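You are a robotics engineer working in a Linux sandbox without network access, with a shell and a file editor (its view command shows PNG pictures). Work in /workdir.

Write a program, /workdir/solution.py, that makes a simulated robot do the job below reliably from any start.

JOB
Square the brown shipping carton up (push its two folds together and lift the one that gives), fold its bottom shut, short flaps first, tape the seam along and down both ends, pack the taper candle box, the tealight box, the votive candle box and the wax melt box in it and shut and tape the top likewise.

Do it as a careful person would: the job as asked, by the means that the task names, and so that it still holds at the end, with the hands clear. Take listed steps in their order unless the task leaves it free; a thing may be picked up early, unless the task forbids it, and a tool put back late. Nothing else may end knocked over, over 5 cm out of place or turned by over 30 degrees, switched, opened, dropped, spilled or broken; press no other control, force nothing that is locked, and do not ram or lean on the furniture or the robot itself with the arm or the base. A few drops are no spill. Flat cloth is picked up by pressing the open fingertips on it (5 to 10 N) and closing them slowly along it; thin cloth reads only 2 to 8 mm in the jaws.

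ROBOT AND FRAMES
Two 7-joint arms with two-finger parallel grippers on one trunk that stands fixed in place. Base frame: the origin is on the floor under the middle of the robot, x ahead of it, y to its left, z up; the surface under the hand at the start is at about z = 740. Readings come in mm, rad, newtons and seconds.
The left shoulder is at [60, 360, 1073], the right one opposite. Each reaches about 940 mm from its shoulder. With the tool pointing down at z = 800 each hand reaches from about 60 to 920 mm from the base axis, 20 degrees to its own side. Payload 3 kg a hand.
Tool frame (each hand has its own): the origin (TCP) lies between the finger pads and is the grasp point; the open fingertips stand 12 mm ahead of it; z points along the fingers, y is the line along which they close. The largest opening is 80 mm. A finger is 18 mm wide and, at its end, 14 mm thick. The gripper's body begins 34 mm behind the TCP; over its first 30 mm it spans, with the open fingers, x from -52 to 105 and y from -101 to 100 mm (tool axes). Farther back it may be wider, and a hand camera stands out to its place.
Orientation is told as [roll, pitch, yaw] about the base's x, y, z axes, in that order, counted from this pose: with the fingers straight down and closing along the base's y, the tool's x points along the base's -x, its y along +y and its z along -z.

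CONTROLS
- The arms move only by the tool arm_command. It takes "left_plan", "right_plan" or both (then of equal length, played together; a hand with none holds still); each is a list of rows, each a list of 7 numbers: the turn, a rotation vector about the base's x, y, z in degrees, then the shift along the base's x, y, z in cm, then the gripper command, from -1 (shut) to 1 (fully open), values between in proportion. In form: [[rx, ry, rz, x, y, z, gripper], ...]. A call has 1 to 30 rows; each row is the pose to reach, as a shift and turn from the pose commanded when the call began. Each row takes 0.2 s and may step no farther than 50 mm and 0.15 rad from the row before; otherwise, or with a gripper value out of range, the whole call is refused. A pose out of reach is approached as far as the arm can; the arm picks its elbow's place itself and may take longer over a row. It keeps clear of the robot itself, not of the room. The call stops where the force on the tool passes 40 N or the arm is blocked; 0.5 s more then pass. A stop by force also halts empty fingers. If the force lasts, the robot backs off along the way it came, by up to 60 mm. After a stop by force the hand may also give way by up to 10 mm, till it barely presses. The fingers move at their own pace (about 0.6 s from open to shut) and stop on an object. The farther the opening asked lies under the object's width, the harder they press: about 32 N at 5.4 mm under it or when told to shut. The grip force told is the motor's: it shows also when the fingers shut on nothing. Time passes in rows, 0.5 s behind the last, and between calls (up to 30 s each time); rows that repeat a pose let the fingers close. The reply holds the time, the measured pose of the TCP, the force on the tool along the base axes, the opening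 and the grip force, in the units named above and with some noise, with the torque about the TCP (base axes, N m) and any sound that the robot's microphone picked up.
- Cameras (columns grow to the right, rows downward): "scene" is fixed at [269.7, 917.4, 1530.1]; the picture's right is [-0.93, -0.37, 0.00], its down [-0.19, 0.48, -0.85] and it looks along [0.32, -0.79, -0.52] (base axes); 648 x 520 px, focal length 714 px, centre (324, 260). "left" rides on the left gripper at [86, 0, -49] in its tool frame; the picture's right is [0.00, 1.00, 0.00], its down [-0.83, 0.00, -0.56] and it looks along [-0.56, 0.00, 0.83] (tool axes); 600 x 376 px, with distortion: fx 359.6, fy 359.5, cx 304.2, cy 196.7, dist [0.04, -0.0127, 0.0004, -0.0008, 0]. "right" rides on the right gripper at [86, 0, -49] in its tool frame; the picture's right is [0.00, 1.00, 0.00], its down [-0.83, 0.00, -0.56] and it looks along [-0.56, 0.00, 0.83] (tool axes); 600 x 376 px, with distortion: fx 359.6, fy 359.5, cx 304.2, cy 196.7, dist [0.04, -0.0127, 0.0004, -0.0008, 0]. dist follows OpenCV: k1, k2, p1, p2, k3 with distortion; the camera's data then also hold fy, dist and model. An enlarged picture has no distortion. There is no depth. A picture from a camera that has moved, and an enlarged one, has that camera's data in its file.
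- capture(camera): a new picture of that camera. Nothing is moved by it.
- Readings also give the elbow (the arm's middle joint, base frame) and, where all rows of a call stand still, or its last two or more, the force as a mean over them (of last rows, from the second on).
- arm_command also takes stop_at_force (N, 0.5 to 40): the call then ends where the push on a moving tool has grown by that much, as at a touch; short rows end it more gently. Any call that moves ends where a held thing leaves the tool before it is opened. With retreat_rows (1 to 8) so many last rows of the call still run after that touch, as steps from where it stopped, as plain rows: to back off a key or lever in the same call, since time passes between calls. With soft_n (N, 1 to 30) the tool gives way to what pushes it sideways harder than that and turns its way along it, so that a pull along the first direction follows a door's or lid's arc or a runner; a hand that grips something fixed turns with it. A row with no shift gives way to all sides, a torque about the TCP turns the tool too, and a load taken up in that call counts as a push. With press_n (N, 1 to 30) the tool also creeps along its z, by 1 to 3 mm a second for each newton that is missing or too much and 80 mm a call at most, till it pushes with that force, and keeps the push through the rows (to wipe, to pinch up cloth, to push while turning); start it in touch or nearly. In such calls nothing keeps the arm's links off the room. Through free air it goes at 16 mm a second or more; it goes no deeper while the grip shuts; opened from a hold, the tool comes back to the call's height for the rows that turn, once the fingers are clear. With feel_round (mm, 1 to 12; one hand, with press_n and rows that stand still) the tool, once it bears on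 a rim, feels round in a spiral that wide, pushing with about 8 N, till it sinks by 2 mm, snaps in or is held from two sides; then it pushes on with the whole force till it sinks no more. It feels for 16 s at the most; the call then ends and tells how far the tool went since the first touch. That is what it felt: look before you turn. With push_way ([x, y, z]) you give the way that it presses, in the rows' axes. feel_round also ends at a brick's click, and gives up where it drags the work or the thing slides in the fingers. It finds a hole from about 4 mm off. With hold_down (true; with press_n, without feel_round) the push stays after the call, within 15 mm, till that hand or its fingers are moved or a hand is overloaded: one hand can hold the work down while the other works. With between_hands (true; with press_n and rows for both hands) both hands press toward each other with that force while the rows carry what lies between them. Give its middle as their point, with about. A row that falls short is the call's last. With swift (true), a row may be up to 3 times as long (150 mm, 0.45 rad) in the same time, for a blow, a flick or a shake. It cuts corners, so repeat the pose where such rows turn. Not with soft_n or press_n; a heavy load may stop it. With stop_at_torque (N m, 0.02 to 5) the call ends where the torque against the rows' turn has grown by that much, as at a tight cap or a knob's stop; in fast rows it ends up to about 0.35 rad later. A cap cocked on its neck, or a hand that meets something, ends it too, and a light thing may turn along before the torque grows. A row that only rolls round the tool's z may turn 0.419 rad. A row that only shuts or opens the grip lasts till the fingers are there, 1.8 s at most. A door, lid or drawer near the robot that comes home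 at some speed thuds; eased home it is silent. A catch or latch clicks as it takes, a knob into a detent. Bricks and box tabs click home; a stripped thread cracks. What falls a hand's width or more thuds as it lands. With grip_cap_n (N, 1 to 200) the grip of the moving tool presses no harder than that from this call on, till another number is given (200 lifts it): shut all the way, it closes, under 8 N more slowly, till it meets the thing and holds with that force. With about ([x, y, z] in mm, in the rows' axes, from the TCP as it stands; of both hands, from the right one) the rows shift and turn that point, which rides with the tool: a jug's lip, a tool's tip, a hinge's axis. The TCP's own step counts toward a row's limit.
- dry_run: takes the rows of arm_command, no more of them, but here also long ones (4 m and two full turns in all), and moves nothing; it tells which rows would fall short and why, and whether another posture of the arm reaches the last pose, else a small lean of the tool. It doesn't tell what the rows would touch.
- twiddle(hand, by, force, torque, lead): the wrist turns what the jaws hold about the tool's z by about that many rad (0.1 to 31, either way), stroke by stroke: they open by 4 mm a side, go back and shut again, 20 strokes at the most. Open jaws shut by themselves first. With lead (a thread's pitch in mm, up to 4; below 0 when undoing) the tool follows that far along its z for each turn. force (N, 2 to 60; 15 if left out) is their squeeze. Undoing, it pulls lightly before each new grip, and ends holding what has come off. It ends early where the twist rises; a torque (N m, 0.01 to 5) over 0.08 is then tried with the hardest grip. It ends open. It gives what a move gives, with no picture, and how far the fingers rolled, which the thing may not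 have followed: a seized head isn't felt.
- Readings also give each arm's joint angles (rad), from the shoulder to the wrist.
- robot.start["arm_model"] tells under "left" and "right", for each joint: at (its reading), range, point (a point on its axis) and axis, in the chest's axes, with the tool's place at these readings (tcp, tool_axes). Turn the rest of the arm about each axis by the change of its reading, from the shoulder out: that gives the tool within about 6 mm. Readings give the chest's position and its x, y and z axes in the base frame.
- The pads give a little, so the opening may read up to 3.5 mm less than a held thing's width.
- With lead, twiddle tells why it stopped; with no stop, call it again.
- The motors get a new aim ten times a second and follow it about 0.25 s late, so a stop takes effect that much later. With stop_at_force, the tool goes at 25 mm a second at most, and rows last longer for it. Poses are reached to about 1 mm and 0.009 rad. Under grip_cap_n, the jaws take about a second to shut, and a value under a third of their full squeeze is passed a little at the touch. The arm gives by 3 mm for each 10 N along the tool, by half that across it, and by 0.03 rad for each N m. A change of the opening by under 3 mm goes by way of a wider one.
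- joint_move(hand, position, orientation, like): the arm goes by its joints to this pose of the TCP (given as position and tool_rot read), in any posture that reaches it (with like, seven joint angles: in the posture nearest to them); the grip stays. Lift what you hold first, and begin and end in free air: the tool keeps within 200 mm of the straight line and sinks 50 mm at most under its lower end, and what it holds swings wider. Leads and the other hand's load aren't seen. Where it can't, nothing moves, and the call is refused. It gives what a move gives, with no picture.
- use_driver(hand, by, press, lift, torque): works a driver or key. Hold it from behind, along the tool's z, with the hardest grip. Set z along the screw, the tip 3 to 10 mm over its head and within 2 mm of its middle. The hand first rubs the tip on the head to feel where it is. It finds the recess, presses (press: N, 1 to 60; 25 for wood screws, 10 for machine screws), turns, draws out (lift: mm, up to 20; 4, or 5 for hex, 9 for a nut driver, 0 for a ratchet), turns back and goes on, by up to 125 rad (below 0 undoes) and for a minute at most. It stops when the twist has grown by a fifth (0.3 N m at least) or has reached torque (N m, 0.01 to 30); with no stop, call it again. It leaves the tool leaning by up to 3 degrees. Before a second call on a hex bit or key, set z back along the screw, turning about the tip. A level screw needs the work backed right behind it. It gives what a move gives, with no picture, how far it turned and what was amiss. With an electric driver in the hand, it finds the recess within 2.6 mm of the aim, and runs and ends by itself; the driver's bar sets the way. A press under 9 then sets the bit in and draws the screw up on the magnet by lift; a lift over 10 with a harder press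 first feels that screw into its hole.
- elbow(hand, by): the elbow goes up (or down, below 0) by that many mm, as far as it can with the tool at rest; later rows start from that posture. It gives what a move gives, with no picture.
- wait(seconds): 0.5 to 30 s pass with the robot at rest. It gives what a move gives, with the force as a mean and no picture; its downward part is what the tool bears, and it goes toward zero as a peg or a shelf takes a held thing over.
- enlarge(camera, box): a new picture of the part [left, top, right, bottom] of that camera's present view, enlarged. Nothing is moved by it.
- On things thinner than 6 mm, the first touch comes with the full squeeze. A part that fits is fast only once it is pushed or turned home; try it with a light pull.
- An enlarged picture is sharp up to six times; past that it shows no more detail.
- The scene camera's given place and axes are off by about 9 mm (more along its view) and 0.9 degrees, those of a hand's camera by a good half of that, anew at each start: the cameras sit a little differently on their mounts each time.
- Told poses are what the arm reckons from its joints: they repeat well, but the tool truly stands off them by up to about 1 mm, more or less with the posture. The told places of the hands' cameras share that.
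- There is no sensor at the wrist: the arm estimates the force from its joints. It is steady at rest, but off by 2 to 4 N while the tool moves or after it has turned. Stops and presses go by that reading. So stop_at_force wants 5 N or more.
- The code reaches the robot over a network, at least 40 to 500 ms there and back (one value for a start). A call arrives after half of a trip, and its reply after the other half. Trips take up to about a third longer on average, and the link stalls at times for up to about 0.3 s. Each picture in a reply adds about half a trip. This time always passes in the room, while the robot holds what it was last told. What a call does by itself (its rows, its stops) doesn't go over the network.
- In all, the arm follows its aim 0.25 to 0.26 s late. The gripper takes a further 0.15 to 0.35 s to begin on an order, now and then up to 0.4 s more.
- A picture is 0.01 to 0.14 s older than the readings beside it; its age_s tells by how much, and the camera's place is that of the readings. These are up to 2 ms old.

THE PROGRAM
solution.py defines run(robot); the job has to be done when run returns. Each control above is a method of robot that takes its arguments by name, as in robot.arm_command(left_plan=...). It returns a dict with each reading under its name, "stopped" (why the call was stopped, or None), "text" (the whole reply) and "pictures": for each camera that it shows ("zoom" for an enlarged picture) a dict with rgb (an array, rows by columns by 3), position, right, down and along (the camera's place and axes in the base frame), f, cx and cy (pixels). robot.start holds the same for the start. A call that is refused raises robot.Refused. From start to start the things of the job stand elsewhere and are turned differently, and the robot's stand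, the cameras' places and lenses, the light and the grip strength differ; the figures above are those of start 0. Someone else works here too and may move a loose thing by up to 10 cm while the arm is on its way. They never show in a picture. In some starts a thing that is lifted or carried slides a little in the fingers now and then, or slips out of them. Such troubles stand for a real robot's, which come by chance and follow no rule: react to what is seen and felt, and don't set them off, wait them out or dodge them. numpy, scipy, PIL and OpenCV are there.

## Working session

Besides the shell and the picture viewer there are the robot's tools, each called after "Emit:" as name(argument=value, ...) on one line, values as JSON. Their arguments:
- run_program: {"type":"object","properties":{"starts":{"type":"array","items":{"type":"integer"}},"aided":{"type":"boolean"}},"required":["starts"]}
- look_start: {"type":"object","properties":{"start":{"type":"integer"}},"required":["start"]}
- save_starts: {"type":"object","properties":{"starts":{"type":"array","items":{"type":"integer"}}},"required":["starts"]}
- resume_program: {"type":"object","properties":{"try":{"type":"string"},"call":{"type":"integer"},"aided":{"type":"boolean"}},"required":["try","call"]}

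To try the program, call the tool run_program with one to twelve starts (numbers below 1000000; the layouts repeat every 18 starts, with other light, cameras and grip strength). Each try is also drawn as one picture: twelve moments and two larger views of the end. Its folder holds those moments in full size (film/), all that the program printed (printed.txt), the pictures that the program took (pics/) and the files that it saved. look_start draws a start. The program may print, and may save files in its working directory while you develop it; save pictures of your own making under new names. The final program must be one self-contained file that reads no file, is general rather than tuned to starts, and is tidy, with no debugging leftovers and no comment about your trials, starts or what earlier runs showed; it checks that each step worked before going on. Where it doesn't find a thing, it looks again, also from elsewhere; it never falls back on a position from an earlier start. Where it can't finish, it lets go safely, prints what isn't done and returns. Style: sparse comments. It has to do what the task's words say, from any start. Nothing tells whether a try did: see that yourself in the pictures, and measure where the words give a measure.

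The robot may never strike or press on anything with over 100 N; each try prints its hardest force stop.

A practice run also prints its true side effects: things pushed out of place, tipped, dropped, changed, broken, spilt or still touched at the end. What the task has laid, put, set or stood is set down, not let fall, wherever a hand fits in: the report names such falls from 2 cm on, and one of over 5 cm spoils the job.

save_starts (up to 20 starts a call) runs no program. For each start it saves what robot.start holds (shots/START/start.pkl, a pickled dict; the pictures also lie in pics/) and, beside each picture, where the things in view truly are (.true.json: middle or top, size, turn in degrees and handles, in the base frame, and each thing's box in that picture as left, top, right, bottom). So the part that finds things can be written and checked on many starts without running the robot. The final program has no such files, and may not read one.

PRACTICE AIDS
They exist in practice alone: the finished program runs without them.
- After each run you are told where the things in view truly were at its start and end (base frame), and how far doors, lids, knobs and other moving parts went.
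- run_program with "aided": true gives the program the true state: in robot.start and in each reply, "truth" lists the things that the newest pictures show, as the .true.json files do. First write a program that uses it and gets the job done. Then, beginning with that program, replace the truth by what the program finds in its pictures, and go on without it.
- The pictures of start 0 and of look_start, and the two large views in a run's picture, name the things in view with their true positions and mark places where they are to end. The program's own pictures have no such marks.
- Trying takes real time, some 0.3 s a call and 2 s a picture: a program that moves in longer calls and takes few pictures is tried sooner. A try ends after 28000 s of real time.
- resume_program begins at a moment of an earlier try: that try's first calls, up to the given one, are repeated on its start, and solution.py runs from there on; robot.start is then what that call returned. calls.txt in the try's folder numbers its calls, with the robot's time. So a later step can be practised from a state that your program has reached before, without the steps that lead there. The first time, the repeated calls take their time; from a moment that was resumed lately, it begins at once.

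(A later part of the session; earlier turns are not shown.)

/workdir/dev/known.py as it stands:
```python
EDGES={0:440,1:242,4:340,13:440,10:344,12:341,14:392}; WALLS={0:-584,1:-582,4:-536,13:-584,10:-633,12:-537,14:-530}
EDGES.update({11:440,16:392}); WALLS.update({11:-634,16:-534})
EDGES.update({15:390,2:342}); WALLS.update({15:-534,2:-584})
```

```bash
cd /workdir; ./lg 061 1 400 407 r; ./lg 061 1 465 474 r; grep -e '!!' runs/061_start1/dbg.txt | cut -c1-150; head -5 runs/064_start30/dbg.txt | cut -c1-300; ls runs/064_start30 | grep -v -e look_ -e state_; grep -n '^ *3[3-6]\b' runs/064_start30/calls.txt | cut -c1-900;  grep '^3[2-5] r' runs/064_start30/log.txt
```

```text
400 r [633 -119 1138] [-0 -0.07 2.53] [-1.5 -2.2 -0.8] [-0.27 0.28 0.75 1.6 -0.13 1.36 -2.04] [216 -345 1360] 51.3
401 r [646 -405 1003] [0 0 0.53] [0.2 2.2 -1] [-0.43 0.2 0.37 2 -0.09 0.95 -0.55] [199 -391 1367] 51.3
404 r [747 -382 833] [-0 0 1.91] [0.7 -2 0.8] [-0.41 0.78 0.44 1.63 -0.43 0.83 -1.69] [327 -437 1244] 68.3
407 r [747 -382 1020] [0 0 1.91] [-1 -0.7 -1.1] [-0.48 0.54 0.57 1.54 -0.31 1.16 -1.76] [277 -424 1309] 68.3
465 r [524 -414 1003] [0 0.01 -1.55] [3.6 9.5 -2.9] [-0.54 -0.17 0.42 2.43 0.1 0.87 1.36] [97 -343 1397] 59.2
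467 r [527 -491 820] [0 0.01 -1.61] [3 8.4 -2.9] [-0.57 0.32 0.26 2.44 -0.19 0.4 1.47] [219 -436 1348] 70.4
468 r [527 -491 819] [0 0.01 -1.61] [3 8.5 -3.2] [-0.56 0.32 0.26 2.44 -0.19 0.4 1.47] [219 -436 1348] 70.4
470 r [527 -491 760] [0 0.01 -1.61] [-0.1 1.2 -0.7] [-0.51 0.49 0.19 2.4 -0.3 0.28 1.55] [259 -455 1314] 70.4
471 r [527 -491 759] [-0 0.01 -1.61] [0.2 1.2 -1.1] [-0.51 0.49 0.18 2.4 -0.3 0.28 1.55] [259 -454 1314] 51.3
472 r [526 -491 774] [-0 0.01 -1.61] [-0.1 0 -2.1] [-0.53 0.45 0.21 2.41 -0.28 0.31 1.53] [249 -451 1323] 51.3
473 r [526 -457 1000] [-0 0.01 -1.61] [0.2 0.8 -2.2] [-0.56 -0.12 0.35 2.4 0.06 0.86 1.36] [107 -356 1396] 51.3
474 r [516 -435 1000] [0 0 -1.12] [-0.4 -0.7 -1] [-0.49 -0.17 0.32 2.45 0.07 0.86 0.9] [93 -348 1398] 51.3
223 !! heard: rip, rip, rip
228 !! heard: rip, rip
230 !! heard: rip, rip, rip, rip
231 !! heard: rip, rip, rip, rip, rip
232 !! heard: rip
238 !! heard: rip, rip
239 !! heard: snap
592 !! heard: rip, rip, rip
597 !! heard: rip, rip
599 !! heard: rip, rip, rip, rip
600 !! heard: rip, rip, rip, rip, rip
601 !! heard: rip
607 !! heard: rip, rip, rip, snap, rip
608 !! heard: snap
0 drops {4: 34, 11: 28, 9: 18}
0 == finding the things t 0
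19 survey 342 -532 [-3.8  6.   8.7 -0.2  0.1 -0.1] [ 1.3 -0.2  1.1 -0.   0.1 -0.5] [ 591.  -30. -154.] [ 769. -302. -178.] [ 536. -223. -113.] [ 823. -205. -116.] [770. 236. -80.]
19 == bringing the boxes within reach t 24
24 found taper candle box [ 592.   -28.6 -154.1] [1.  1.4] -0.1
calls.txt
dbg.txt
film
film.png
log.txt
pics
printed.txt
solution.py
33:33 76.7 s arm_command
34:34 78.0 s arm_command
35:35 81.7 s arm_command
36:36 85.0 s arm_command
32 r [592.0, -28.0, 778.0] [0.0, 0.0, -1.01] [-4.6, 0.8, 9.0] [0.65, 0.69, -0.1, 1.89, 0.12, 0.56, 1.5] [274.0, -206.0, 1265.0] 10.5
33 r [592.0, -28.0, 778.0] [0.0, 0.0, -1.01] [-4.7, 0.9, 8.9] [0.65, 0.69, -0.1, 1.89, 0.12, 0.56, 1.5] [274.0, -206.0, 1265.0] 10.5
34 r [592.0, -28.0, 778.0] [0.0, 0.0, -1.01] [-5.6, 0.5, 11.2] [0.65, 0.69, -0.1, 1.89, 0.12, 0.56, 1.5] [274.0, -206.0, 1265.0] 10.5
35 r [634.0, -89.0, 779.0] [0.0, 0.0, -1.01] [-0.3, 0.3, 0.0] [0.55, 0.7, -0.1, 1.86, 0.12, 0.58, 1.37] [293.0, -229.0, 1260.0] 9.9
```

```bash
cd /workdir; cat mk; ./mk fails=8; tail -5 solution.py; grep -n '^DEV' solution.py; timeout 550 python3 dev/fake.py 0 4 2>&1 | tail -8
```

```text
#!/usr/bin/env python3
"""./mk final | ./mk [fails=N] [until=N] [resume=runs/x/state_N.pkl] [extra=file]"""
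import sys,base64,os,py_compile
os.chdir('/workdir')
import pickle,glob
def load(run,start,call,stage=None):
    f=(glob.glob(f'runs/{run}_start{start}/state_{int(call)}.pkl')+glob.glob(f'runs/{run}_start{start}/look_{int(call):03d}_*.pkl'))[0]
    d=pickle.load(open(f,'rb')); return dict(eyes=d['eyes'],poses=d['poses'],count=int(call),stage=int(stage) if stage else d['stage'])
s=''.join(open(f'src/{n}.py').read() for n in ('a_base','b_arms','c_fit','c_eyes','d_job'))
if sys.argv[1:]!=['final']:
    o=dict(a.split('=') for a in sys.argv[1:]); v=open('dev/vt.py').read()
    s+='\n\n'+v[v.index('def true_carton'):].split('\n#END')[0]+open('src/z_dev.py').read()
    s+='DEV = %r\n'%dict(fails=int(o.get('fails',0)),until=int(o.get('until',99)),resume='resume' in o and base64.b64encode(pickle.dumps([load(*x.split('/')) for x in o['resume'].split(',')])))
    if 'extra' in o: s+=open(o['extra']).read()
open('solution.py','w').write(s); py_compile.compile('solution.py',doraise=True)
_run = run
def run(robot):
    try: _run(robot)
    except Halt: print('halted at call', _count[0])
DEV = {'fails': 8, 'until': 99, 'resume': False}
1798:DEV = {'fails': 8, 'until': 99, 'resume': False}
0: t 881 [537.  67.  21.] take_gun/l/far 4; return_gun/l/far 4; pack/r/far 5;
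4: tea [818. -17.  93.]-> [ 818. -167.] 20  t 927 [487.  27.  18.]
```

Emit:
run_program(starts=[100,101,102,103,104,105,106,107,108,109,110,111])

```text
start 100: the program ran to its end; ended at 1286 s after 622 calls; force stops 0; side effects: none; picture: runs/065_start100/film.png
truly, at the start (base frame, mm): brown shipping carton middle [504.0, 92.0, 742.0], turned -90.0 degrees; taper candle box middle [544.0, -382.0, 753.0], turned 136.0 degrees; brown shipping carton inside top [460.0, 92.0, 829.0], turned -90.0 degrees; tealight box middle [792.0, -183.0, 757.0], turned 134.0 degrees; votive candle box middle [824.0, -326.0, 761.0], turned 159.0 degrees; wax melt box middle [617.0, -507.0, 754.0], turned -165.0 degrees; brown shipping carton left top flap middle [594.0, 128.0, 749.0], turned to 0.0 degrees (shut 90.0, open 0.0); red tape gun middle [754.0, 171.0, 769.0], turned -80.0 degrees; brown shipping carton front top flap middle [598.0, 92.0, 742.0], turned to -0.0 degrees (shut 90.0, open 0.0); brown shipping carton right wall middle [505.0, -113.0, 745.0], turned to 2.0 degrees (shut 90.0, open 0.0); brown shipping carton right bottom flap middle [415.0, -113.0, 745.0], turned to -0.0 degrees (shut 90.0, open 0.0); brown shipping carton left wall middle [504.0, 127.0, 749.0], turned to 2.0 degrees (shut 90.0, open 0.0); brown shipping carton back wall middle [505.0, -78.0, 752.0], turned to 178.0 degrees (shut 90.0, open 0.0); brown shipping carton back bottom flap middle [411.0, -78.0, 752.0], turned to 0.0 degrees (shut 90.0, open 0.0); brown shipping carton right top flap middle [595.0, -113.0, 745.0], turned to -0.0 degrees (shut 90.0, open 0.0); brown shipping carton back top flap middle [598.0, -77.0, 752.0], turned to 0.0 degrees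 (shut 90.0, open 0.0)
truly, at the end (base frame, mm): brown shipping carton middle [468.0, 119.0, 792.0], turned 21.0 degrees; brown shipping carton back top flap middle [516.0, -3.0, 843.0], turned to 90.3 degrees (shut 90.0, open 0.0); brown shipping carton back wall middle [531.0, -43.0, 792.0], turned to 90.7 degrees (shut 90.0, open 0.0); brown shipping carton left top flap middle [426.0, 10.0, 839.0], turned to 90.0 degrees (shut 90.0, open 0.0); brown shipping carton right top flap middle [573.0, 65.0, 839.0], turned to 90.0 degrees (shut 90.0, open 0.0); brown shipping carton left wall middle [386.0, -6.0, 792.0], turned to 89.3 degrees (shut 90.0, open 0.0)
truly, parts that move: brown shipping carton left top flap turns from 90 (shut) to 0 (open) degrees: 0 at the start, 0 to 103.2 on the way, 90 at the end; brown shipping carton front top flap turns from 90 (shut) to 0 (open) degrees: -0 at the start, -0.5 to 90.3 on the way, 90.2 at the end; brown shipping carton right wall turns from 90 (shut) to 0 (open) degrees: 2 at the start, 2 to 89.9 on the way, 89.3 at the end; brown shipping carton right bottom flap turns from 90 (shut) to 0 (open) degrees: -0 at the start, -0 to 121.4 on the way, 89.7 at the end; brown shipping carton left wall turns from 90 (shut) to 0 (open) degrees: 2 at the start, 2 to 132.7 on the way, 89.3 at the end; brown shipping carton back wall turns from 90 (shut) to 0 (open) degrees: 178 at the start, 47.3 to 178 on the way, 90.7 at the end; brown shipping carton back bottom flap turns from 90 (shut) to 0 (open) degrees: 0 at the start, -2.9 to 90.3 on the way, 90 at the end; brown shipping carton right top flap turns from 90 (shut) to 0 (open) degrees: -0 at the start, -0 to 110 on the way, 90 at the end

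start 101: the program ran to its end; ended at 1242 s after 584 calls; force stops 0; side effects: none; picture: runs/065_start101/film.png
truly, at the start (base frame, mm): brown shipping carton middle [621.0, 10.0, 742.0], turned -77.0 degrees; taper candle box middle [574.0, -413.0, 753.0], turned -168.0 degrees; brown shipping carton inside top [578.0, -1.0, 828.0], turned -77.0 degrees; tealight box middle [901.0, -147.0, 757.0], turned 48.0 degrees; votive candle box middle [819.0, -364.0, 761.0], turned 9.0 degrees; wax melt box middle [744.0, -523.0, 754.0], turned -63.0 degrees; brown shipping carton left bottom flap middle [525.0, 23.0, 749.0], turned to 0.0 degrees (shut 90.0, open 0.0); brown shipping carton left wall middle [613.0, 44.0, 749.0], turned to 2.0 degrees (shut 90.0, open 0.0); brown shipping carton front bottom flap middle [530.0, -12.0, 742.0], turned to 0.0 degrees (shut 90.0, open 0.0); brown shipping carton left top flap middle [700.0, 65.0, 749.0], turned to 0.0 degrees (shut 90.0, open 0.0); brown shipping carton front top flap middle [712.0, 32.0, 742.0], turned to 0.0 degrees (shut 90.0, open 0.0); brown shipping carton right bottom flap middle [581.0, -211.0, 745.0], turned to -0.0 degrees (shut 90.0, open 0.0); brown shipping carton back bottom flap middle [569.0, -177.0, 752.0], turned to 0.0 degrees (shut 90.0, open 0.0); brown shipping carton back wall middle [661.0, -155.0, 752.0], turned to 178.0 degrees (shut 90.0, open 0.0); brown shipping carton back top flap middle [752.0, -134.0, 752.0], turned to 0.0 degrees (shut 90.0, open 0.0); red tape gun middle [871.0, 165.0, 769.0], turned -63.0 degrees
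truly, at the end (base frame, mm): brown shipping carton middle [496.0, 140.0, 792.0], turned 22.0 degrees; brown shipping carton back top flap middle [546.0, 20.0, 843.0], turned to 90.3 degrees (shut 90.0, open 0.0); brown shipping carton back wall middle [563.0, -20.0, 792.0], turned to 90.7 degrees (shut 90.0, open 0.0); brown shipping carton left top flap middle [456.0, 30.0, 839.0], turned to 90.0 degrees (shut 90.0, open 0.0); brown shipping carton front top flap middle [512.0, 100.0, 843.0], turned to 90.2 degrees (shut 90.0, open 0.0)
truly, parts that move: brown shipping carton left bottom flap turns from 90 (shut) to 0 (open) degrees: 0 at the start, 0 to 121.5 on the way, 89.7 at the end; brown shipping carton left wall turns from 90 (shut) to 0 (open) degrees: 2 at the start, 2 to 133 on the way, 89.3 at the end; brown shipping carton front bottom flap turns from 90 (shut) to 0 (open) degrees: 0 at the start, -1.5 to 90.3 on the way, 90 at the end; brown shipping carton left top flap turns from 90 (shut) to 0 (open) degrees: 0 at the start, 0 to 103.6 on the way, 90 at the end; brown shipping carton front top flap turns from 90 (shut) to 0 (open) degrees: 0 at the start, -0.2 to 90.3 on the way, 90.2 at the end; brown shipping carton right bottom flap turns from 90 (shut) to 0 (open) degrees: -0 at the start, -0 to 120.9 on the way, 89.7 at the end; brown shipping carton back bottom flap turns from 90 (shut) to 0 (open) degrees: 0 at the start, -3 to 90.3 on the way, 90 at the end; brown shipping carton back wall turns from 90 (shut) to 0 (open) degrees: 178 at the start, 47 to 178 on the way, 90.7 at the end

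start 102: the program ran to its end; ended at 895 s after 468 calls; force stops 0; side effects: none; picture: runs/065_start102/film.png
truly, at the start (base frame, mm): brown shipping carton middle [510.0, 182.0, 742.0], turned 89.0 degrees; taper candle box middle [591.0, -30.0, 753.0], turned 26.0 degrees; brown shipping carton inside top [554.0, 181.0, 829.0], turned 89.0 degrees; tealight box middle [769.0, -303.0, 757.0], turned -178.0 degrees; votive candle box middle [535.0, -224.0, 761.0], turned 67.0 degrees; wax melt box middle [824.0, -206.0, 754.0], turned -116.0 degrees; brown shipping carton back bottom flap middle [606.0, 350.0, 752.0], turned to 0.0 degrees (shut 90.0, open 0.0); brown shipping carton front bottom flap middle [604.0, 180.0, 742.0], turned to -0.0 degrees (shut 90.0, open 0.0); brown shipping carton back wall middle [512.0, 352.0, 752.0], turned to 178.0 degrees (shut 90.0, open 0.0); brown shipping carton left bottom flap middle [599.0, 145.0, 749.0], turned to 0.0 degrees (shut 90.0, open 0.0); brown shipping carton right bottom flap middle [603.0, 386.0, 745.0], turned to -0.0 degrees (shut 90.0, open 0.0); red tape gun middle [754.0, 271.0, 769.0], turned -80.0 degrees; brown shipping carton left wall middle [509.0, 147.0, 749.0], turned to 2.0 degrees (shut 90.0, open 0.0); brown shipping carton right wall middle [513.0, 387.0, 745.0], turned to 2.0 degrees (shut 90.0, open 0.0); brown shipping carton back top flap middle [419.0, 353.0, 752.0], turned to 0.0 degrees (shut 90.0, open 0.0); brown shipping carton front top flap middle [416.0, 183.0, 742.0], turned to -0.0 degrees (shut 90.0, open 0.0)
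truly, at the end (base frame, mm): brown shipping carton middle [462.0, 126.0, 876.0], turned -162.0 degrees; taper candle box middle [675.0, -132.0, 753.0], turned 29.0 degrees; brown shipping carton inside top [489.0, 43.0, 921.0], turned -162.0 degrees; tealight box middle [769.0, -303.0, 757.0], turned -178.0 degrees; votive candle box middle [535.0, -224.0, 761.0], turned 67.0 degrees; wax melt box middle [824.0, -206.0, 754.0], turned -116.0 degrees; brown shipping carton back wall middle [514.0, -40.0, 876.0], turned to 90.8 degrees (shut 90.0, open 0.0); brown shipping carton back bottom flap middle [501.0, 1.0, 927.0], turned to 90.2 degrees (shut 90.0, open 0.0); brown shipping carton right bottom flap middle [414.0, 18.0, 923.0], turned to 89.9 degrees (shut 90.0, open 0.0); brown shipping carton left bottom flap middle [563.0, 68.0, 923.0], turned to 89.9 degrees (shut 90.0, open 0.0); brown shipping carton right wall middle [373.0, 5.0, 876.0], turned to 89.2 degrees (shut 90.0, open 0.0); brown shipping carton front bottom flap middle [476.0, 85.0, 927.0], turned to 90.2 degrees (shut 90.0, open 0.0); brown shipping carton back top flap middle [514.0, -40.0, 783.0], turned to 0.6 degrees (shut 90.0, open 0.0); brown shipping carton left wall middle [604.0, 81.0, 876.0], turned to 89.2 degrees (shut 90.0, open 0.0)
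truly, parts that move: brown shipping carton back bottom flap turns from 90 (shut) to 0 (open) degrees: 0 at the start, -2.8 to 90.3 on the way, 90.2 at the end; brown shipping carton front bottom flap turns from 90 (shut) to 0 (open) degrees: -0 at the start, -1.5 to 90.3 on the way, 90.2 at the end; brown shipping carton back wall turns from 90 (shut) to 0 (open) degrees: 178 at the start, 47.4 to 178 on the way, 90.8 at the end; brown shipping carton left bottom flap turns from 90 (shut) to 0 (open) degrees: 0 at the start, 0 to 120.5 on the way, 89.9 at the end; brown shipping carton right bottom flap turns from 90 (shut) to 0 (open) degrees: -0 at the start, -0 to 120.4 on the way, 89.9 at the end; brown shipping carton left wall turns from 90 (shut) to 0 (open) degrees: 2 at the start, 2 to 132.6 on the way, 89.2 at the end; brown shipping carton right wall turns from 90 (shut) to 0 (open) degrees: 2 at the start, 2 to 132.6 on the way, 89.2 at the end; brown shipping carton back top flap turns from 90 (shut) to 0 (open) degrees: 0 at the start, 0 to 2.1 on the way, 0.6 at the end
Turning the carton over: stopped in row 8 (right hand): the arm was blocked (forearm on something outside); the commanded pose is now the measured one.
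Packing the taper candle box: the box met something on its way down.
Packing the taper candle box: the box met something on its way down.
Packing the taper candle box: the box met something on its way down.
Packing the taper candle box: the box met something on its way down.
Not done: packing the taper candle box; packing the tealight box; packing the votive candle box; packing the wax melt box; folding and taping the top; putting the tape gun back; taking the hands away.

start 103: the program ran to its end; ended at 1449 s after 674 calls; force stops 0; side effects: none; picture: runs/065_start103/film.png
truly, at the start (base frame, mm): brown shipping carton middle [630.0, 55.0, 742.0], turned -90.0 degrees; taper candle box middle [682.0, -387.0, 753.0], turned -109.0 degrees; brown shipping carton inside top [585.0, 55.0, 828.0], turned -90.0 degrees; tealight box middle [867.0, -99.0, 757.0], turned 54.0 degrees; votive candle box middle [907.0, -242.0, 761.0], turned 7.0 degrees; wax melt box middle [516.0, -333.0, 754.0], turned 159.0 degrees; brown shipping carton right bottom flap middle [540.0, -150.0, 745.0], turned to -0.0 degrees (shut 90.0, open 0.0); brown shipping carton back bottom flap middle [536.0, -115.0, 752.0], turned to 0.0 degrees (shut 90.0, open 0.0); brown shipping carton right wall middle [630.0, -150.0, 745.0], turned to 2.0 degrees (shut 90.0, open 0.0); brown shipping carton left wall middle [630.0, 90.0, 749.0], turned to 2.0 degrees (shut 90.0, open 0.0); brown shipping carton left bottom flap middle [540.0, 90.0, 749.0], turned to 0.0 degrees (shut 90.0, open 0.0); brown shipping carton back wall middle [630.0, -115.0, 752.0], turned to 178.0 degrees (shut 90.0, open 0.0); brown shipping carton front bottom flap middle [536.0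, 55.0, 742.0], turned to 0.0 degrees (shut 90.0, open 0.0); brown shipping carton left top flap middle [720.0, 90.0, 749.0], turned to 0.0 degrees (shut 90.0, open 0.0); brown shipping carton front top flap middle [724.0, 55.0, 742.0], turned to 0.0 degrees (shut 90.0, open 0.0); brown shipping carton right top flap middle [720.0, -150.0, 745.0], turned to -0.0 degrees (shut 90.0, open 0.0)
truly, at the end (base frame, mm): brown shipping carton middle [529.0, 146.0, 792.0], turned 21.0 degrees; brown shipping carton back top flap middle [578.0, 25.0, 843.0], turned to 90.3 degrees (shut 90.0, open 0.0); brown shipping carton back wall middle [594.0, -16.0, 792.0], turned to 90.7 degrees (shut 90.0, open 0.0); brown shipping carton left top flap middle [488.0, 37.0, 839.0], turned to 90.0 degrees (shut 90.0, open 0.0); brown shipping carton front top flap middle [544.0, 105.0, 843.0], turned to 90.2 degrees (shut 90.0, open 0.0); brown shipping carton left wall middle [448.0, 21.0, 792.0], turned to 89.3 degrees (shut 90.0, open 0.0)
truly, parts that move: brown shipping carton right bottom flap turns from 90 (shut) to 0 (open) degrees: -0 at the start, -0 to 120.9 on the way, 89.7 at the end; brown shipping carton back bottom flap turns from 90 (shut) to 0 (open) degrees: 0 at the start, -3 to 90.3 on the way, 90 at the end; brown shipping carton right wall turns from 90 (shut) to 0 (open) degrees: 2 at the start, 2 to 89.9 on the way, 89.3 at the end; brown shipping carton left wall turns from 90 (shut) to 0 (open) degrees: 2 at the start, 2 to 133.8 on the way, 89.3 at the end; brown shipping carton left bottom flap turns from 90 (shut) to 0 (open) degrees: 0 at the start, 0 to 122.2 on the way, 89.7 at the end; brown shipping carton back wall turns from 90 (shut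) to 0 (open) degrees: 178 at the start, 46.2 to 178 on the way, 90.7 at the end; brown shipping carton front bottom flap turns from 90 (shut) to 0 (open) degrees: 0 at the start, -1.5 to 90.3 on the way, 90 at the end; brown shipping carton left top flap turns from 90 (shut) to 0 (open) degrees: 0 at the start, 0 to 103.8 on the way, 90 at the end
Folding and taping the bottom: an arm could not reach.

start 104: the program ran to its end; ended at 1126 s after 597 calls; force stops 0; side effects: none; picture: runs/065_start104/film.png
truly, at the start (base frame, mm): brown shipping carton middle [592.0, 82.0, 742.0], turned -82.0 degrees; taper candle box middle [506.0, -334.0, 753.0], turned -123.0 degrees; brown shipping carton inside top [548.0, 76.0, 828.0], turned -82.0 degrees; tealight box middle [885.0, -47.0, 757.0], turned -78.0 degrees; votive candle box middle [652.0, -313.0, 761.0], turned 19.0 degrees; wax melt box middle [739.0, -420.0, 754.0], turned -95.0 degrees; brown shipping carton left top flap middle [676.0, 128.0, 749.0], turned to 0.0 degrees (shut 90.0, open 0.0); brown shipping carton left wall middle [587.0, 116.0, 749.0], turned to 2.0 degrees (shut 90.0, open 0.0); brown shipping carton front top flap middle [685.0, 94.0, 742.0], turned to 0.0 degrees (shut 90.0, open 0.0); red tape gun middle [841.0, 295.0, 769.0], turned -72.0 degrees; brown shipping carton left bottom flap middle [498.0, 104.0, 749.0], turned to 0.0 degrees (shut 90.0, open 0.0); brown shipping carton right wall middle [619.0, -122.0, 745.0], turned to 2.0 degrees (shut 90.0, open 0.0); brown shipping carton back wall middle [615.0, -87.0, 752.0], turned to 178.0 degrees (shut 90.0, open 0.0); brown shipping carton front bottom flap middle [499.0, 69.0, 742.0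], turned to 0.0 degrees (shut 90.0, open 0.0); brown shipping carton back bottom flap middle [522.0, -99.0, 752.0], turned to 0.0 degrees (shut 90.0, open 0.0); brown shipping carton right top flap middle [708.0, -110.0, 745.0], turned to -0.0 degrees (shut 90.0, open 0.0)
truly, at the end (base frame, mm): brown shipping carton middle [456.0, 114.0, 792.0], turned 22.0 degrees; brown shipping carton back top flap middle [507.0, -6.0, 843.0], turned to 90.3 degrees (shut 90.0, open 0.0); brown shipping carton back wall middle [523.0, -46.0, 792.0], turned to 90.8 degrees (shut 90.0, open 0.0); brown shipping carton left top flap middle [416.0, 5.0, 839.0], turned to 90.0 degrees (shut 90.0, open 0.0); brown shipping carton right top flap middle [563.0, 63.0, 839.0], turned to 90.0 degrees (shut 90.0, open 0.0); brown shipping carton left wall middle [376.0, -11.0, 792.0], turned to 89.2 degrees (shut 90.0, open 0.0)
truly, parts that move: brown shipping carton left top flap turns from 90 (shut) to 0 (open) degrees: 0 at the start, 0 to 103.9 on the way, 90 at the end; brown shipping carton left wall turns from 90 (shut) to 0 (open) degrees: 2 at the start, 2 to 133.6 on the way, 89.2 at the end; brown shipping carton front top flap turns from 90 (shut) to 0 (open) degrees: 0 at the start, 0 to 90.3 on the way, 90.2 at the end; brown shipping carton left bottom flap turns from 90 (shut) to 0 (open) degrees: 0 at the start, 0 to 121.3 on the way, 89.7 at the end; brown shipping carton right wall turns from 90 (shut) to 0 (open) degrees: 2 at the start, 2 to 89.8 on the way, 89.2 at the end; brown shipping carton back wall turns from 90 (shut) to 0 (open) degrees: 178 at the start, 46.4 to 178 on the way, 90.8 at the end; brown shipping carton front bottom flap turns from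 90 (shut) to 0 (open) degrees: 0 at the start, -1.5 to 90.3 on the way, 90 at the end; brown shipping carton back bottom flap turns from 90 (shut) to 0 (open) degrees: 0 at the start, -3 to 90.3 on the way, 90 at the end

start 105: the program ran to its end; ended at 1242 s after 571 calls; force stops 0; side effects: none; picture: runs/065_start105/film.png
truly, at the start (base frame, mm): brown shipping carton middle [519.0, 181.0, 742.0], turned -92.0 degrees; taper candle box middle [547.0, -219.0, 753.0], turned 85.0 degrees; brown shipping carton inside top [474.0, 183.0, 829.0], turned -92.0 degrees; tealight box middle [726.0, -78.0, 757.0], turned -58.0 degrees; votive candle box middle [752.0, -270.0, 761.0], turned 164.0 degrees; wax melt box middle [757.0, -395.0, 754.0], turned 167.0 degrees; red tape gun middle [725.0, 325.0, 769.0], turned -75.0 degrees; brown shipping carton left top flap middle [610.0, 213.0, 749.0], turned to 0.0 degrees (shut 90.0, open 0.0); brown shipping carton left wall middle [520.0, 216.0, 749.0], turned to 2.0 degrees (shut 90.0, open 0.0); brown shipping carton front top flap middle [612.0, 177.0, 742.0], turned to -0.0 degrees (shut 90.0, open 0.0); brown shipping carton left bottom flap middle [430.0, 220.0, 749.0], turned to 0.0 degrees (shut 90.0, open 0.0); brown shipping carton front bottom flap middle [425.0, 185.0, 742.0], turned to -0.0 degrees (shut 90.0, open 0.0); brown shipping carton right wall middle [511.0, -24.0, 745.0], turned to 2.0 degrees (shut 90.0, open 0.0); brown shipping carton right bottom flap middle [421.0, -20.0, 745.0], turned to -0.0 degrees (shut 90.0, open 0.0); brown shipping carton back wall middle [512.0, 11.0, 752.0], turned to 178.0 degrees (shut 90.0, open 0.0); brown shipping carton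 right top flap middle [601.0, -27.0, 745.0], turned to -0.0 degrees (shut 90.0, open 0.0)
truly, at the end (base frame, mm): brown shipping carton middle [468.0, 111.0, 792.0], turned 20.0 degrees; brown shipping carton back top flap middle [515.0, -11.0, 843.0], turned to 90.3 degrees (shut 90.0, open 0.0); brown shipping carton back wall middle [530.0, -51.0, 792.0], turned to 90.8 degrees (shut 90.0, open 0.0); brown shipping carton right top flap middle [573.0, 57.0, 839.0], turned to 90.0 degrees (shut 90.0, open 0.0); red tape gun middle [724.0, 323.0, 769.0], turned -76.0 degrees; brown shipping carton front top flap middle [483.0, 70.0, 843.0], turned to 90.2 degrees (shut 90.0, open 0.0)
truly, parts that move: brown shipping carton left top flap turns from 90 (shut) to 0 (open) degrees: 0 at the start, 0 to 103.8 on the way, 90 at the end; brown shipping carton left wall turns from 90 (shut) to 0 (open) degrees: 2 at the start, 2 to 135 on the way, 89.2 at the end; brown shipping carton front top flap turns from 90 (shut) to 0 (open) degrees: -0 at the start, -0.6 to 90.3 on the way, 90.2 at the end; brown shipping carton left bottom flap turns from 90 (shut) to 0 (open) degrees: 0 at the start, 0 to 120 on the way, 89.7 at the end; brown shipping carton front bottom flap turns from 90 (shut) to 0 (open) degrees: -0 at the start, -1.5 to 90.3 on the way, 90 at the end; brown shipping carton right wall turns from 90 (shut) to 0 (open) degrees: 2 at the start, 2 to 89.9 on the way, 89.2 at the end; brown shipping carton right bottom flap turns from 90 (shut) to 0 (open) degrees: -0 at the start, -0 to 122 on the way, 89.7 at the end; brown shipping carton back wall turns from 90 (shut) to 0 (open) degrees: 178 at the start, 45 to 178 on the way, 90.8 at the end

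start 106: the program ran to its end; ended at 1264 s after 600 calls; force stops 0; side effects: none; picture: runs/065_start106/film.png
truly, at the start (base frame, mm): brown shipping carton middle [597.0, 77.0, 742.0], turned -95.0 degrees; taper candle box middle [578.0, -400.0, 753.0], turned -30.0 degrees; brown shipping carton inside top [553.0, 81.0, 829.0], turned -95.0 degrees; tealight box middle [852.0, 4.0, 757.0], turned 147.0 degrees; votive candle box middle [852.0, -287.0, 761.0], turned 111.0 degrees; wax melt box middle [784.0, -430.0, 754.0], turned -23.0 degrees; brown shipping carton right bottom flap middle [491.0, -120.0, 745.0], turned to -0.0 degrees (shut 90.0, open 0.0); brown shipping carton left top flap middle [689.0, 105.0, 749.0], turned to 0.0 degrees (shut 90.0, open 0.0); brown shipping carton left wall middle [600.0, 112.0, 749.0], turned to 2.0 degrees (shut 90.0, open 0.0); brown shipping carton right wall middle [580.0, -128.0, 745.0], turned to 2.0 degrees (shut 90.0, open 0.0); brown shipping carton back bottom flap middle [490.0, -85.0, 752.0], turned to 0.0 degrees (shut 90.0, open 0.0); brown shipping carton front top flap middle [691.0, 69.0, 742.0], turned to -0.0 degrees (shut 90.0, open 0.0); brown shipping carton back wall middle [583.0, -92.0, 752.0], turned to 178.0 degrees (shut 90.0, open 0.0); brown shipping carton left bottom flap middle [510.0, 119.0, 749.0], turned to 0.0 degrees (shut 90.0, open 0.0); red tape gun middle [804.0, 271.0, 769.0], turned -80.0 degrees; brown shipping carton right top flap middle [670.0, -135.0, 745.0], turned to -0.0 degrees (shut 90.0, open 0.0)
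truly, at the end (base frame, mm): brown shipping carton middle [466.0, 104.0, 792.0], turned 19.0 degrees; brown shipping carton back top flap middle [509.0, -19.0, 843.0], turned to 90.3 degrees (shut 90.0, open 0.0); brown shipping carton back wall middle [523.0, -60.0, 792.0], turned to 90.7 degrees (shut 90.0, open 0.0); brown shipping carton left top flap middle [420.0, -2.0, 839.0], turned to 90.0 degrees (shut 90.0, open 0.0); brown shipping carton right top flap middle [569.0, 47.0, 839.0], turned to 90.0 degrees (shut 90.0, open 0.0); brown shipping carton left wall middle [379.0, -17.0, 792.0], turned to 89.3 degrees (shut 90.0, open 0.0); brown shipping carton front top flap middle [480.0, 63.0, 843.0], turned to 90.2 degrees (shut 90.0, open 0.0)
truly, parts that move: brown shipping carton right bottom flap turns from 90 (shut) to 0 (open) degrees: -0 at the start, -0 to 120.6 on the way, 89.7 at the end; brown shipping carton left top flap turns from 90 (shut) to 0 (open) degrees: 0 at the start, 0 to 103.8 on the way, 90 at the end; brown shipping carton left wall turns from 90 (shut) to 0 (open) degrees: 2 at the start, 2 to 135 on the way, 89.3 at the end; brown shipping carton right wall turns from 90 (shut) to 0 (open) degrees: 2 at the start, 2 to 89.9 on the way, 89.3 at the end; brown shipping carton back bottom flap turns from 90 (shut) to 0 (open) degrees: 0 at the start, -3 to 90.3 on the way, 90 at the end; brown shipping carton front top flap turns from 90 (shut) to 0 (open) degrees: -0 at the start, -0.6 to 90.3 on the way, 90.2 at the end; brown shipping carton back wall turns from 90 (shut) to 0 (open) degrees: 178 at the start, 45 to 178 on the way, 90.7 at the end; brown shipping carton left bottom flap turns from 90 (shut) to 0 (open)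 degrees: 0 at the start, 0 to 121.1 on the way, 89.7 at the end

start 107: the program ran to its end; ended at 1350 s after 587 calls; force stops 0; side effects: none; picture: runs/065_start107/film.png
truly, at the start (base frame, mm): brown shipping carton middle [519.0, 71.0, 742.0], turned -92.0 degrees; taper candle box middle [559.0, -371.0, 753.0], turned -138.0 degrees; brown shipping carton inside top [475.0, 72.0, 828.0], turned -92.0 degrees; tealight box middle [749.0, -267.0, 757.0], turned -42.0 degrees; votive candle box middle [710.0, -456.0, 761.0], turned -174.0 degrees; wax melt box middle [428.0, -285.0, 754.0], turned -92.0 degrees; brown shipping carton right wall middle [513.0, -134.0, 745.0], turned to 2.0 degrees (shut 90.0, open 0.0); brown shipping carton right bottom flap middle [423.0, -131.0, 745.0], turned to -0.0 degrees (shut 90.0, open 0.0); brown shipping carton left top flap middle [610.0, 103.0, 749.0], turned to 0.0 degrees (shut 90.0, open 0.0); brown shipping carton back wall middle [514.0, -99.0, 752.0], turned to 178.0 degrees (shut 90.0, open 0.0); brown shipping carton back bottom flap middle [420.0, -96.0, 752.0], turned to 0.0 degrees (shut 90.0, open 0.0); brown shipping carton left wall middle [520.0, 106.0, 749.0], turned to 2.0 degrees (shut 90.0, open 0.0); brown shipping carton front top flap middle [613.0, 68.0, 742.0], turned to 0.0 degrees (shut 90.0, open 0.0); red tape gun middle [771.0, 241.0, 769.0], turned -69.0 degrees; brown shipping carton right top flap middle [603.0, -137.0, 745.0], turned to -0.0 degrees (shut 90.0, open 0.0); brown shipping carton back top flap middle [608.0, -102.0, 752.0], turned to 0.0 degrees (shut 90.0, open 0.0)
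truly, at the end (base frame, mm): brown shipping carton middle [461.0, 104.0, 792.0], turned 21.0 degrees; brown shipping carton back top flap middle [509.0, -17.0, 843.0], turned to 90.3 degrees (shut 90.0, open 0.0); brown shipping carton back wall middle [524.0, -58.0, 792.0], turned to 90.7 degrees (shut 90.0, open 0.0); brown shipping carton left top flap middle [419.0, -5.0, 839.0], turned to 90.0 degrees (shut 90.0, open 0.0); brown shipping carton right top flap middle [566.0, 51.0, 839.0], turned to 90.0 degrees (shut 90.0, open 0.0); brown shipping carton front top flap middle [476.0, 64.0, 843.0], turned to 90.2 degrees (shut 90.0, open 0.0)
truly, parts that move: brown shipping carton right wall turns from 90 (shut) to 0 (open) degrees: 2 at the start, 2 to 89.9 on the way, 89.3 at the end; brown shipping carton right bottom flap turns from 90 (shut) to 0 (open) degrees: -0 at the start, -0 to 119.3 on the way, 89.7 at the end; brown shipping carton left top flap turns from 90 (shut) to 0 (open) degrees: 0 at the start, 0 to 103.8 on the way, 90 at the end; brown shipping carton back wall turns from 90 (shut) to 0 (open) degrees: 178 at the start, 46.9 to 178 on the way, 90.7 at the end; brown shipping carton back bottom flap turns from 90 (shut) to 0 (open) degrees: 0 at the start, -3 to 90.3 on the way, 90 at the end; brown shipping carton left wall turns from 90 (shut) to 0 (open) degrees: 2 at the start, 2 to 133.1 on the way, 89.3 at the end; brown shipping carton front top flap turns from 90 (shut) to 0 (open) degrees: 0 at the start, -0.6 to 90.3 on the way, 90.2 at the end; brown shipping carton right top flap turns from 90 (shut) to 0 (open) degrees: -0 at the start, -0 to 110.1 on the way, 90 at the end

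start 108: the program ran to its end; ended at 1140 s after 553 calls; force stops 0; side effects: none; picture: runs/065_start108/film.png
truly, at the start (base frame, mm): brown shipping carton middle [544.0, 7.0, 742.0], turned -84.0 degrees; taper candle box middle [551.0, -375.0, 753.0], turned -147.0 degrees; brown shipping carton inside top [499.0, 2.0, 828.0], turned -84.0 degrees; tealight box middle [852.0, -373.0, 757.0], turned -140.0 degrees; votive candle box middle [796.0, -227.0, 761.0], turned 64.0 degrees; wax melt box middle [710.0, -389.0, 754.0], turned -67.0 degrees; brown shipping carton left top flap middle [630.0, 51.0, 749.0], turned to 0.0 degrees (shut 90.0, open 0.0); brown shipping carton left wall middle [540.0, 42.0, 749.0], turned to 2.0 degrees (shut 90.0, open 0.0); brown shipping carton front top flap middle [637.0, 16.0, 742.0], turned to 0.0 degrees (shut 90.0, open 0.0); brown shipping carton left bottom flap middle [451.0, 33.0, 749.0], turned to 0.0 degrees (shut 90.0, open 0.0); brown shipping carton front bottom flap middle [450.0, -2.0, 742.0], turned to 0.0 degrees (shut 90.0, open 0.0); red tape gun middle [887.0, 175.0, 769.0], turned -79.0 degrees; brown shipping carton right bottom flap middle [474.0, -206.0, 745.0], turned to -0.0 degrees (shut 90.0, open 0.0); brown shipping carton back bottom flap middle [467.0, -171.0, 752.0], turned to 0.0 degrees (shut 90.0, open 0.0); brown shipping carton right wall middle [564.0, -197.0, 745.0], turned to 2.0 degrees (shut 90.0, open 0.0); brown shipping carton back wall middle [560.0, -162.0, 752.0], turned to 178.0 degrees (shut 90.0, open 0.0)
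truly, at the end (base frame, mm): brown shipping carton middle [503.0, 145.0, 792.0], turned 22.0 degrees; brown shipping carton back top flap middle [553.0, 24.0, 843.0], turned to 90.3 degrees (shut 90.0, open 0.0); brown shipping carton back wall middle [570.0, -16.0, 792.0], turned to 90.8 degrees (shut 90.0, open 0.0); brown shipping carton left top flap middle [463.0, 35.0, 839.0], turned to 90.0 degrees (shut 90.0, open 0.0); brown shipping carton front top flap middle [519.0, 105.0, 843.0], turned to 90.2 degrees (shut 90.0, open 0.0); brown shipping carton left wall middle [423.0, 19.0, 792.0], turned to 89.2 degrees (shut 90.0, open 0.0)
truly, parts that move: brown shipping carton left top flap turns from 90 (shut) to 0 (open) degrees: 0 at the start, 0 to 103.8 on the way, 90 at the end; brown shipping carton left wall turns from 90 (shut) to 0 (open) degrees: 2 at the start, 2 to 132.5 on the way, 89.2 at the end; brown shipping carton front top flap turns from 90 (shut) to 0 (open) degrees: 0 at the start, -0.7 to 90.3 on the way, 90.2 at the end; brown shipping carton left bottom flap turns from 90 (shut) to 0 (open) degrees: 0 at the start, 0 to 121.4 on the way, 89.7 at the end; brown shipping carton front bottom flap turns from 90 (shut) to 0 (open) degrees: 0 at the start, -1.5 to 90.3 on the way, 90 at the end; brown shipping carton right bottom flap turns from 90 (shut) to 0 (open) degrees: -0 at the start, -0 to 121.5 on the way, 89.7 at the end; brown shipping carton back bottom flap turns from 90 (shut) to 0 (open) degrees: 0 at the start, -3 to 90.3 on the way, 90 at the end; brown shipping carton right wall turns from 90 (shut) to 0 (open) degrees: 2 at the start, 2 to 89.8 on the way, 89.2 at the end

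start 109: the program ran to its end; ended at 1699 s after 952 calls; force stops 0; side effects: none; picture: runs/065_start109/film.png
truly, at the start (base frame, mm): brown shipping carton middle [396.0, 19.0, 742.0], turned -81.0 degrees; taper candle box middle [392.0, -411.0, 753.0], turned -147.0 degrees; brown shipping carton inside top [352.0, 12.0, 828.0], turned -81.0 degrees; tealight box middle [688.0, -181.0, 757.0], turned -116.0 degrees; votive candle box middle [737.0, -352.0, 761.0], turned 109.0 degrees; wax melt box middle [526.0, -518.0, 754.0], turned 88.0 degrees; brown shipping carton front top flap middle [489.0, 33.0, 742.0], turned to 0.0 degrees (shut 90.0, open 0.0); brown shipping carton left top flap middle [480.0, 67.0, 749.0], turned to 0.0 degrees (shut 90.0, open 0.0); red tape gun middle [684.0, 223.0, 769.0], turned -84.0 degrees; brown shipping carton back top flap middle [515.0, -135.0, 752.0], turned to 0.0 degrees (shut 90.0, open 0.0); brown shipping carton right top flap middle [516.0, -170.0, 745.0], turned to -0.0 degrees (shut 90.0, open 0.0); brown shipping carton left wall middle [391.0, 54.0, 749.0], turned to 2.0 degrees (shut 90.0, open 0.0); brown shipping carton right wall middle [427.0, -184.0, 745.0], turned to 2.0 degrees (shut 90.0, open 0.0); brown shipping carton back wall middle [422.0, -149.0, 752.0], turned to 178.0 degrees (shut 90.0, open 0.0); carton leaflet middle [939.0, -57.0, 873.0], turned -94.0 degrees; brown shipping carton back bottom flap middle [329.0, -163.0, 752.0], turned to 0.0 degrees (shut 90.0, open 0.0)
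truly, at the end (base frame, mm): brown shipping carton middle [446.0, 86.0, 792.0], turned 17.0 degrees; brown shipping carton back top flap middle [486.0, -38.0, 843.0], turned to 90.3 degrees (shut 90.0, open 0.0); brown shipping carton back wall middle [499.0, -79.0, 792.0], turned to 90.7 degrees (shut 90.0, open 0.0); brown shipping carton right top flap middle [547.0, 26.0, 839.0], turned to 90.0 degrees (shut 90.0, open 0.0); brown shipping carton front top flap middle [458.0, 45.0, 843.0], turned to 90.2 degrees (shut 90.0, open 0.0)
truly, parts that move: brown shipping carton front top flap turns from 90 (shut) to 0 (open) degrees: 0 at the start, -0.2 to 90.3 on the way, 90.2 at the end; brown shipping carton left top flap turns from 90 (shut) to 0 (open) degrees: 0 at the start, 0 to 103.8 on the way, 90 at the end; brown shipping carton back top flap turns from 90 (shut) to 0 (open) degrees: 0 at the start, -3 to 90.3 on the way, 90.3 at the end; brown shipping carton right top flap turns from 90 (shut) to 0 (open) degrees: -0 at the start, -0 to 110 on the way, 90 at the end; brown shipping carton left wall turns from 90 (shut) to 0 (open) degrees: 2 at the start, 2 to 131.3 on the way, 89.3 at the end; brown shipping carton right wall turns from 90 (shut) to 0 (open) degrees: 2 at the start, 2 to 89.9 on the way, 89.3 at the end; brown shipping carton back wall turns from 90 (shut) to 0 (open) degrees: 178 at the start, 48.7 to 178 on the way, 90.7 at the end; brown shipping carton back bottom flap turns from 90 (shut) to 0 (open) degrees: 0 at the start, -2.6 to 90.3 on the way, 90 at the end
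Folding and taping the bottom: stopped in row 5 (left hand): the held thing left the tool; the commanded pose is now the measured one.
Folding and taping the bottom: stopped in row 10 (left hand): the held thing left the tool; the commanded pose is now the measured one.
Packing the taper candle box: stopped in row 6 (right hand): the held thing left the tool; the commanded pose is now the measured one.

start 110: the program ran to its end; ended at 1110 s after 578 calls; force stops 0; side effects: none; picture: runs/065_start110/film.png
truly, at the start (base frame, mm): brown shipping carton middle [530.0, 55.0, 742.0], turned -90.0 degrees; taper candle box middle [435.0, -343.0, 753.0], turned 113.0 degrees; brown shipping carton inside top [485.0, 55.0, 828.0], turned -90.0 degrees; tealight box middle [583.0, -304.0, 757.0], turned -93.0 degrees; votive candle box middle [837.0, -135.0, 761.0], turned -135.0 degrees; wax melt box middle [704.0, -440.0, 754.0], turned 137.0 degrees; brown shipping carton left top flap middle [620.0, 90.0, 749.0], turned to 0.0 degrees (shut 90.0, open 0.0); brown shipping carton left wall middle [530.0, 90.0, 749.0], turned to 2.0 degrees (shut 90.0, open 0.0); brown shipping carton right wall middle [530.0, -150.0, 745.0], turned to 2.0 degrees (shut 90.0, open 0.0); brown shipping carton right bottom flap middle [440.0, -150.0, 745.0], turned to -0.0 degrees (shut 90.0, open 0.0); brown shipping carton front top flap middle [624.0, 55.0, 742.0], turned to 0.0 degrees (shut 90.0, open 0.0); brown shipping carton back wall middle [530.0, -115.0, 752.0], turned to 178.0 degrees (shut 90.0, open 0.0); brown shipping carton back bottom flap middle [436.0, -115.0, 752.0], turned to 0.0 degrees (shut 90.0, open 0.0); brown shipping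 carton left bottom flap middle [440.0, 90.0, 749.0], turned to 0.0 degrees (shut 90.0, open 0.0); red tape gun middle [754.0, 221.0, 769.0], turned -80.0 degrees; brown shipping carton right top flap middle [620.0, -150.0, 745.0], turned to -0.0 degrees (shut 90.0, open 0.0)
truly, at the end (base frame, mm): brown shipping carton middle [469.0, 104.0, 792.0], turned 22.0 degrees; brown shipping carton back top flap middle [519.0, -16.0, 843.0], turned to 90.3 degrees (shut 90.0, open 0.0); brown shipping carton back wall middle [535.0, -57.0, 792.0], turned to 90.8 degrees (shut 90.0, open 0.0); brown shipping carton left top flap middle [429.0, -5.0, 839.0], turned to 90.0 degrees (shut 90.0, open 0.0); brown shipping carton right top flap middle [575.0, 52.0, 839.0], turned to 90.0 degrees (shut 90.0, open 0.0); brown shipping carton front top flap middle [485.0, 64.0, 843.0], turned to 90.2 degrees (shut 90.0, open 0.0)
truly, parts that move: brown shipping carton left top flap turns from 90 (shut) to 0 (open) degrees: 0 at the start, 0 to 103.8 on the way, 90 at the end; brown shipping carton left wall turns from 90 (shut) to 0 (open) degrees: 2 at the start, 2 to 133.3 on the way, 89.2 at the end; brown shipping carton right wall turns from 90 (shut) to 0 (open) degrees: 2 at the start, 2 to 89.9 on the way, 89.2 at the end; brown shipping carton right bottom flap turns from 90 (shut) to 0 (open) degrees: -0 at the start, -0 to 121.4 on the way, 89.7 at the end; brown shipping carton front top flap turns from 90 (shut) to 0 (open) degrees: 0 at the start, -0.6 to 90.3 on the way, 90.2 at the end; brown shipping carton back wall turns from 90 (shut) to 0 (open) degrees: 178 at the start, 46.7 to 178 on the way, 90.8 at the end; brown shipping carton back bottom flap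 turns from 90 (shut) to 0 (open) degrees: 0 at the start, -2.9 to 90.3 on the way, 90 at the end; brown shipping carton left bottom flap turns from 90 (shut) to 0 (open) degrees: 0 at the start, 0 to 121.1 on the way, 89.7 at the end

start 111: the program ran to its end; ended at 1264 s after 584 calls; force stops 0; side effects: none; picture: runs/065_start111/film.png
truly, at the start (base frame, mm): brown shipping carton middle [562.0, 153.0, 742.0], turned -105.0 degrees; taper candle box middle [600.0, -254.0, 753.0], turned 5.0 degrees; brown shipping carton inside top [519.0, 165.0, 828.0], turned -105.0 degrees; tealight box middle [705.0, -76.0, 757.0], turned -89.0 degrees; votive candle box middle [773.0, -277.0, 761.0], turned -140.0 degrees; wax melt box middle [841.0, -57.0, 754.0], turned -128.0 degrees; brown shipping carton left bottom flap middle [484.0, 210.0, 749.0], turned to 0.0 degrees (shut 90.0, open 0.0); brown shipping carton front bottom flap middle [471.0, 177.0, 742.0], turned to 0.0 degrees (shut 90.0, open 0.0); brown shipping carton left wall middle [571.0, 187.0, 749.0], turned to 2.0 degrees (shut 90.0, open 0.0); brown shipping carton right top flap middle [597.0, -68.0, 745.0], turned to -0.0 degrees (shut 90.0, open 0.0); brown shipping carton right wall middle [509.0, -45.0, 745.0], turned to 2.0 degrees (shut 90.0, open 0.0); brown shipping carton back top flap middle [609.0, -35.0, 752.0], turned to 0.0 degrees (shut 90.0, open 0.0); brown shipping carton back wall middle [518.0, -11.0, 752.0], turned to 178.0 degrees (shut 90.0, open 0.0); brown shipping carton left top flap middle [658.0, 164.0, 749.0], turned to 0.0 degrees (shut 90.0, open 0.0); brown shipping carton back bottom flap middle [428.0, 13.0, 752.0], turned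 to 0.0 degrees (shut 90.0, open 0.0); brown shipping carton front top flap middle [652.0, 129.0, 742.0], turned to 0.0 degrees (shut 90.0, open 0.0)
truly, at the end (base frame, mm): brown shipping carton middle [482.0, 129.0, 792.0], turned 22.0 degrees; brown shipping carton back top flap middle [533.0, 9.0, 843.0], turned to 90.3 degrees (shut 90.0, open 0.0); brown shipping carton back wall middle [550.0, -31.0, 792.0], turned to 90.7 degrees (shut 90.0, open 0.0); brown shipping carton left top flap middle [443.0, 20.0, 839.0], turned to 90.0 degrees (shut 90.0, open 0.0); brown shipping carton left wall middle [403.0, 3.0, 792.0], turned to 89.3 degrees (shut 90.0, open 0.0); brown shipping carton front top flap middle [498.0, 89.0, 843.0], turned to 90.2 degrees (shut 90.0, open 0.0)
truly, parts that move: brown shipping carton left bottom flap turns from 90 (shut) to 0 (open) degrees: 0 at the start, 0 to 119.8 on the way, 89.7 at the end; brown shipping carton front bottom flap turns from 90 (shut) to 0 (open) degrees: 0 at the start, -1.5 to 90.3 on the way, 90 at the end; brown shipping carton left wall turns from 90 (shut) to 0 (open) degrees: 2 at the start, 2 to 135 on the way, 89.3 at the end; brown shipping carton right top flap turns from 90 (shut) to 0 (open) degrees: -0 at the start, -0 to 110.1 on the way, 90 at the end; brown shipping carton right wall turns from 90 (shut) to 0 (open) degrees: 2 at the start, 2 to 89.9 on the way, 89.3 at the end; brown shipping carton back top flap turns from 90 (shut) to 0 (open) degrees: 0 at the start, -2.1 to 90.3 on the way, 90.3 at the end; brown shipping carton back wall turns from 90 (shut) to 0 (open) degrees: 178 at the start, 45 to 178 on the way, 90.7 at the end; brown shipping carton left top flap turns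 from 90 (shut) to 0 (open) degrees: 0 at the start, 0 to 103.8 on the way, 90 at the end
```

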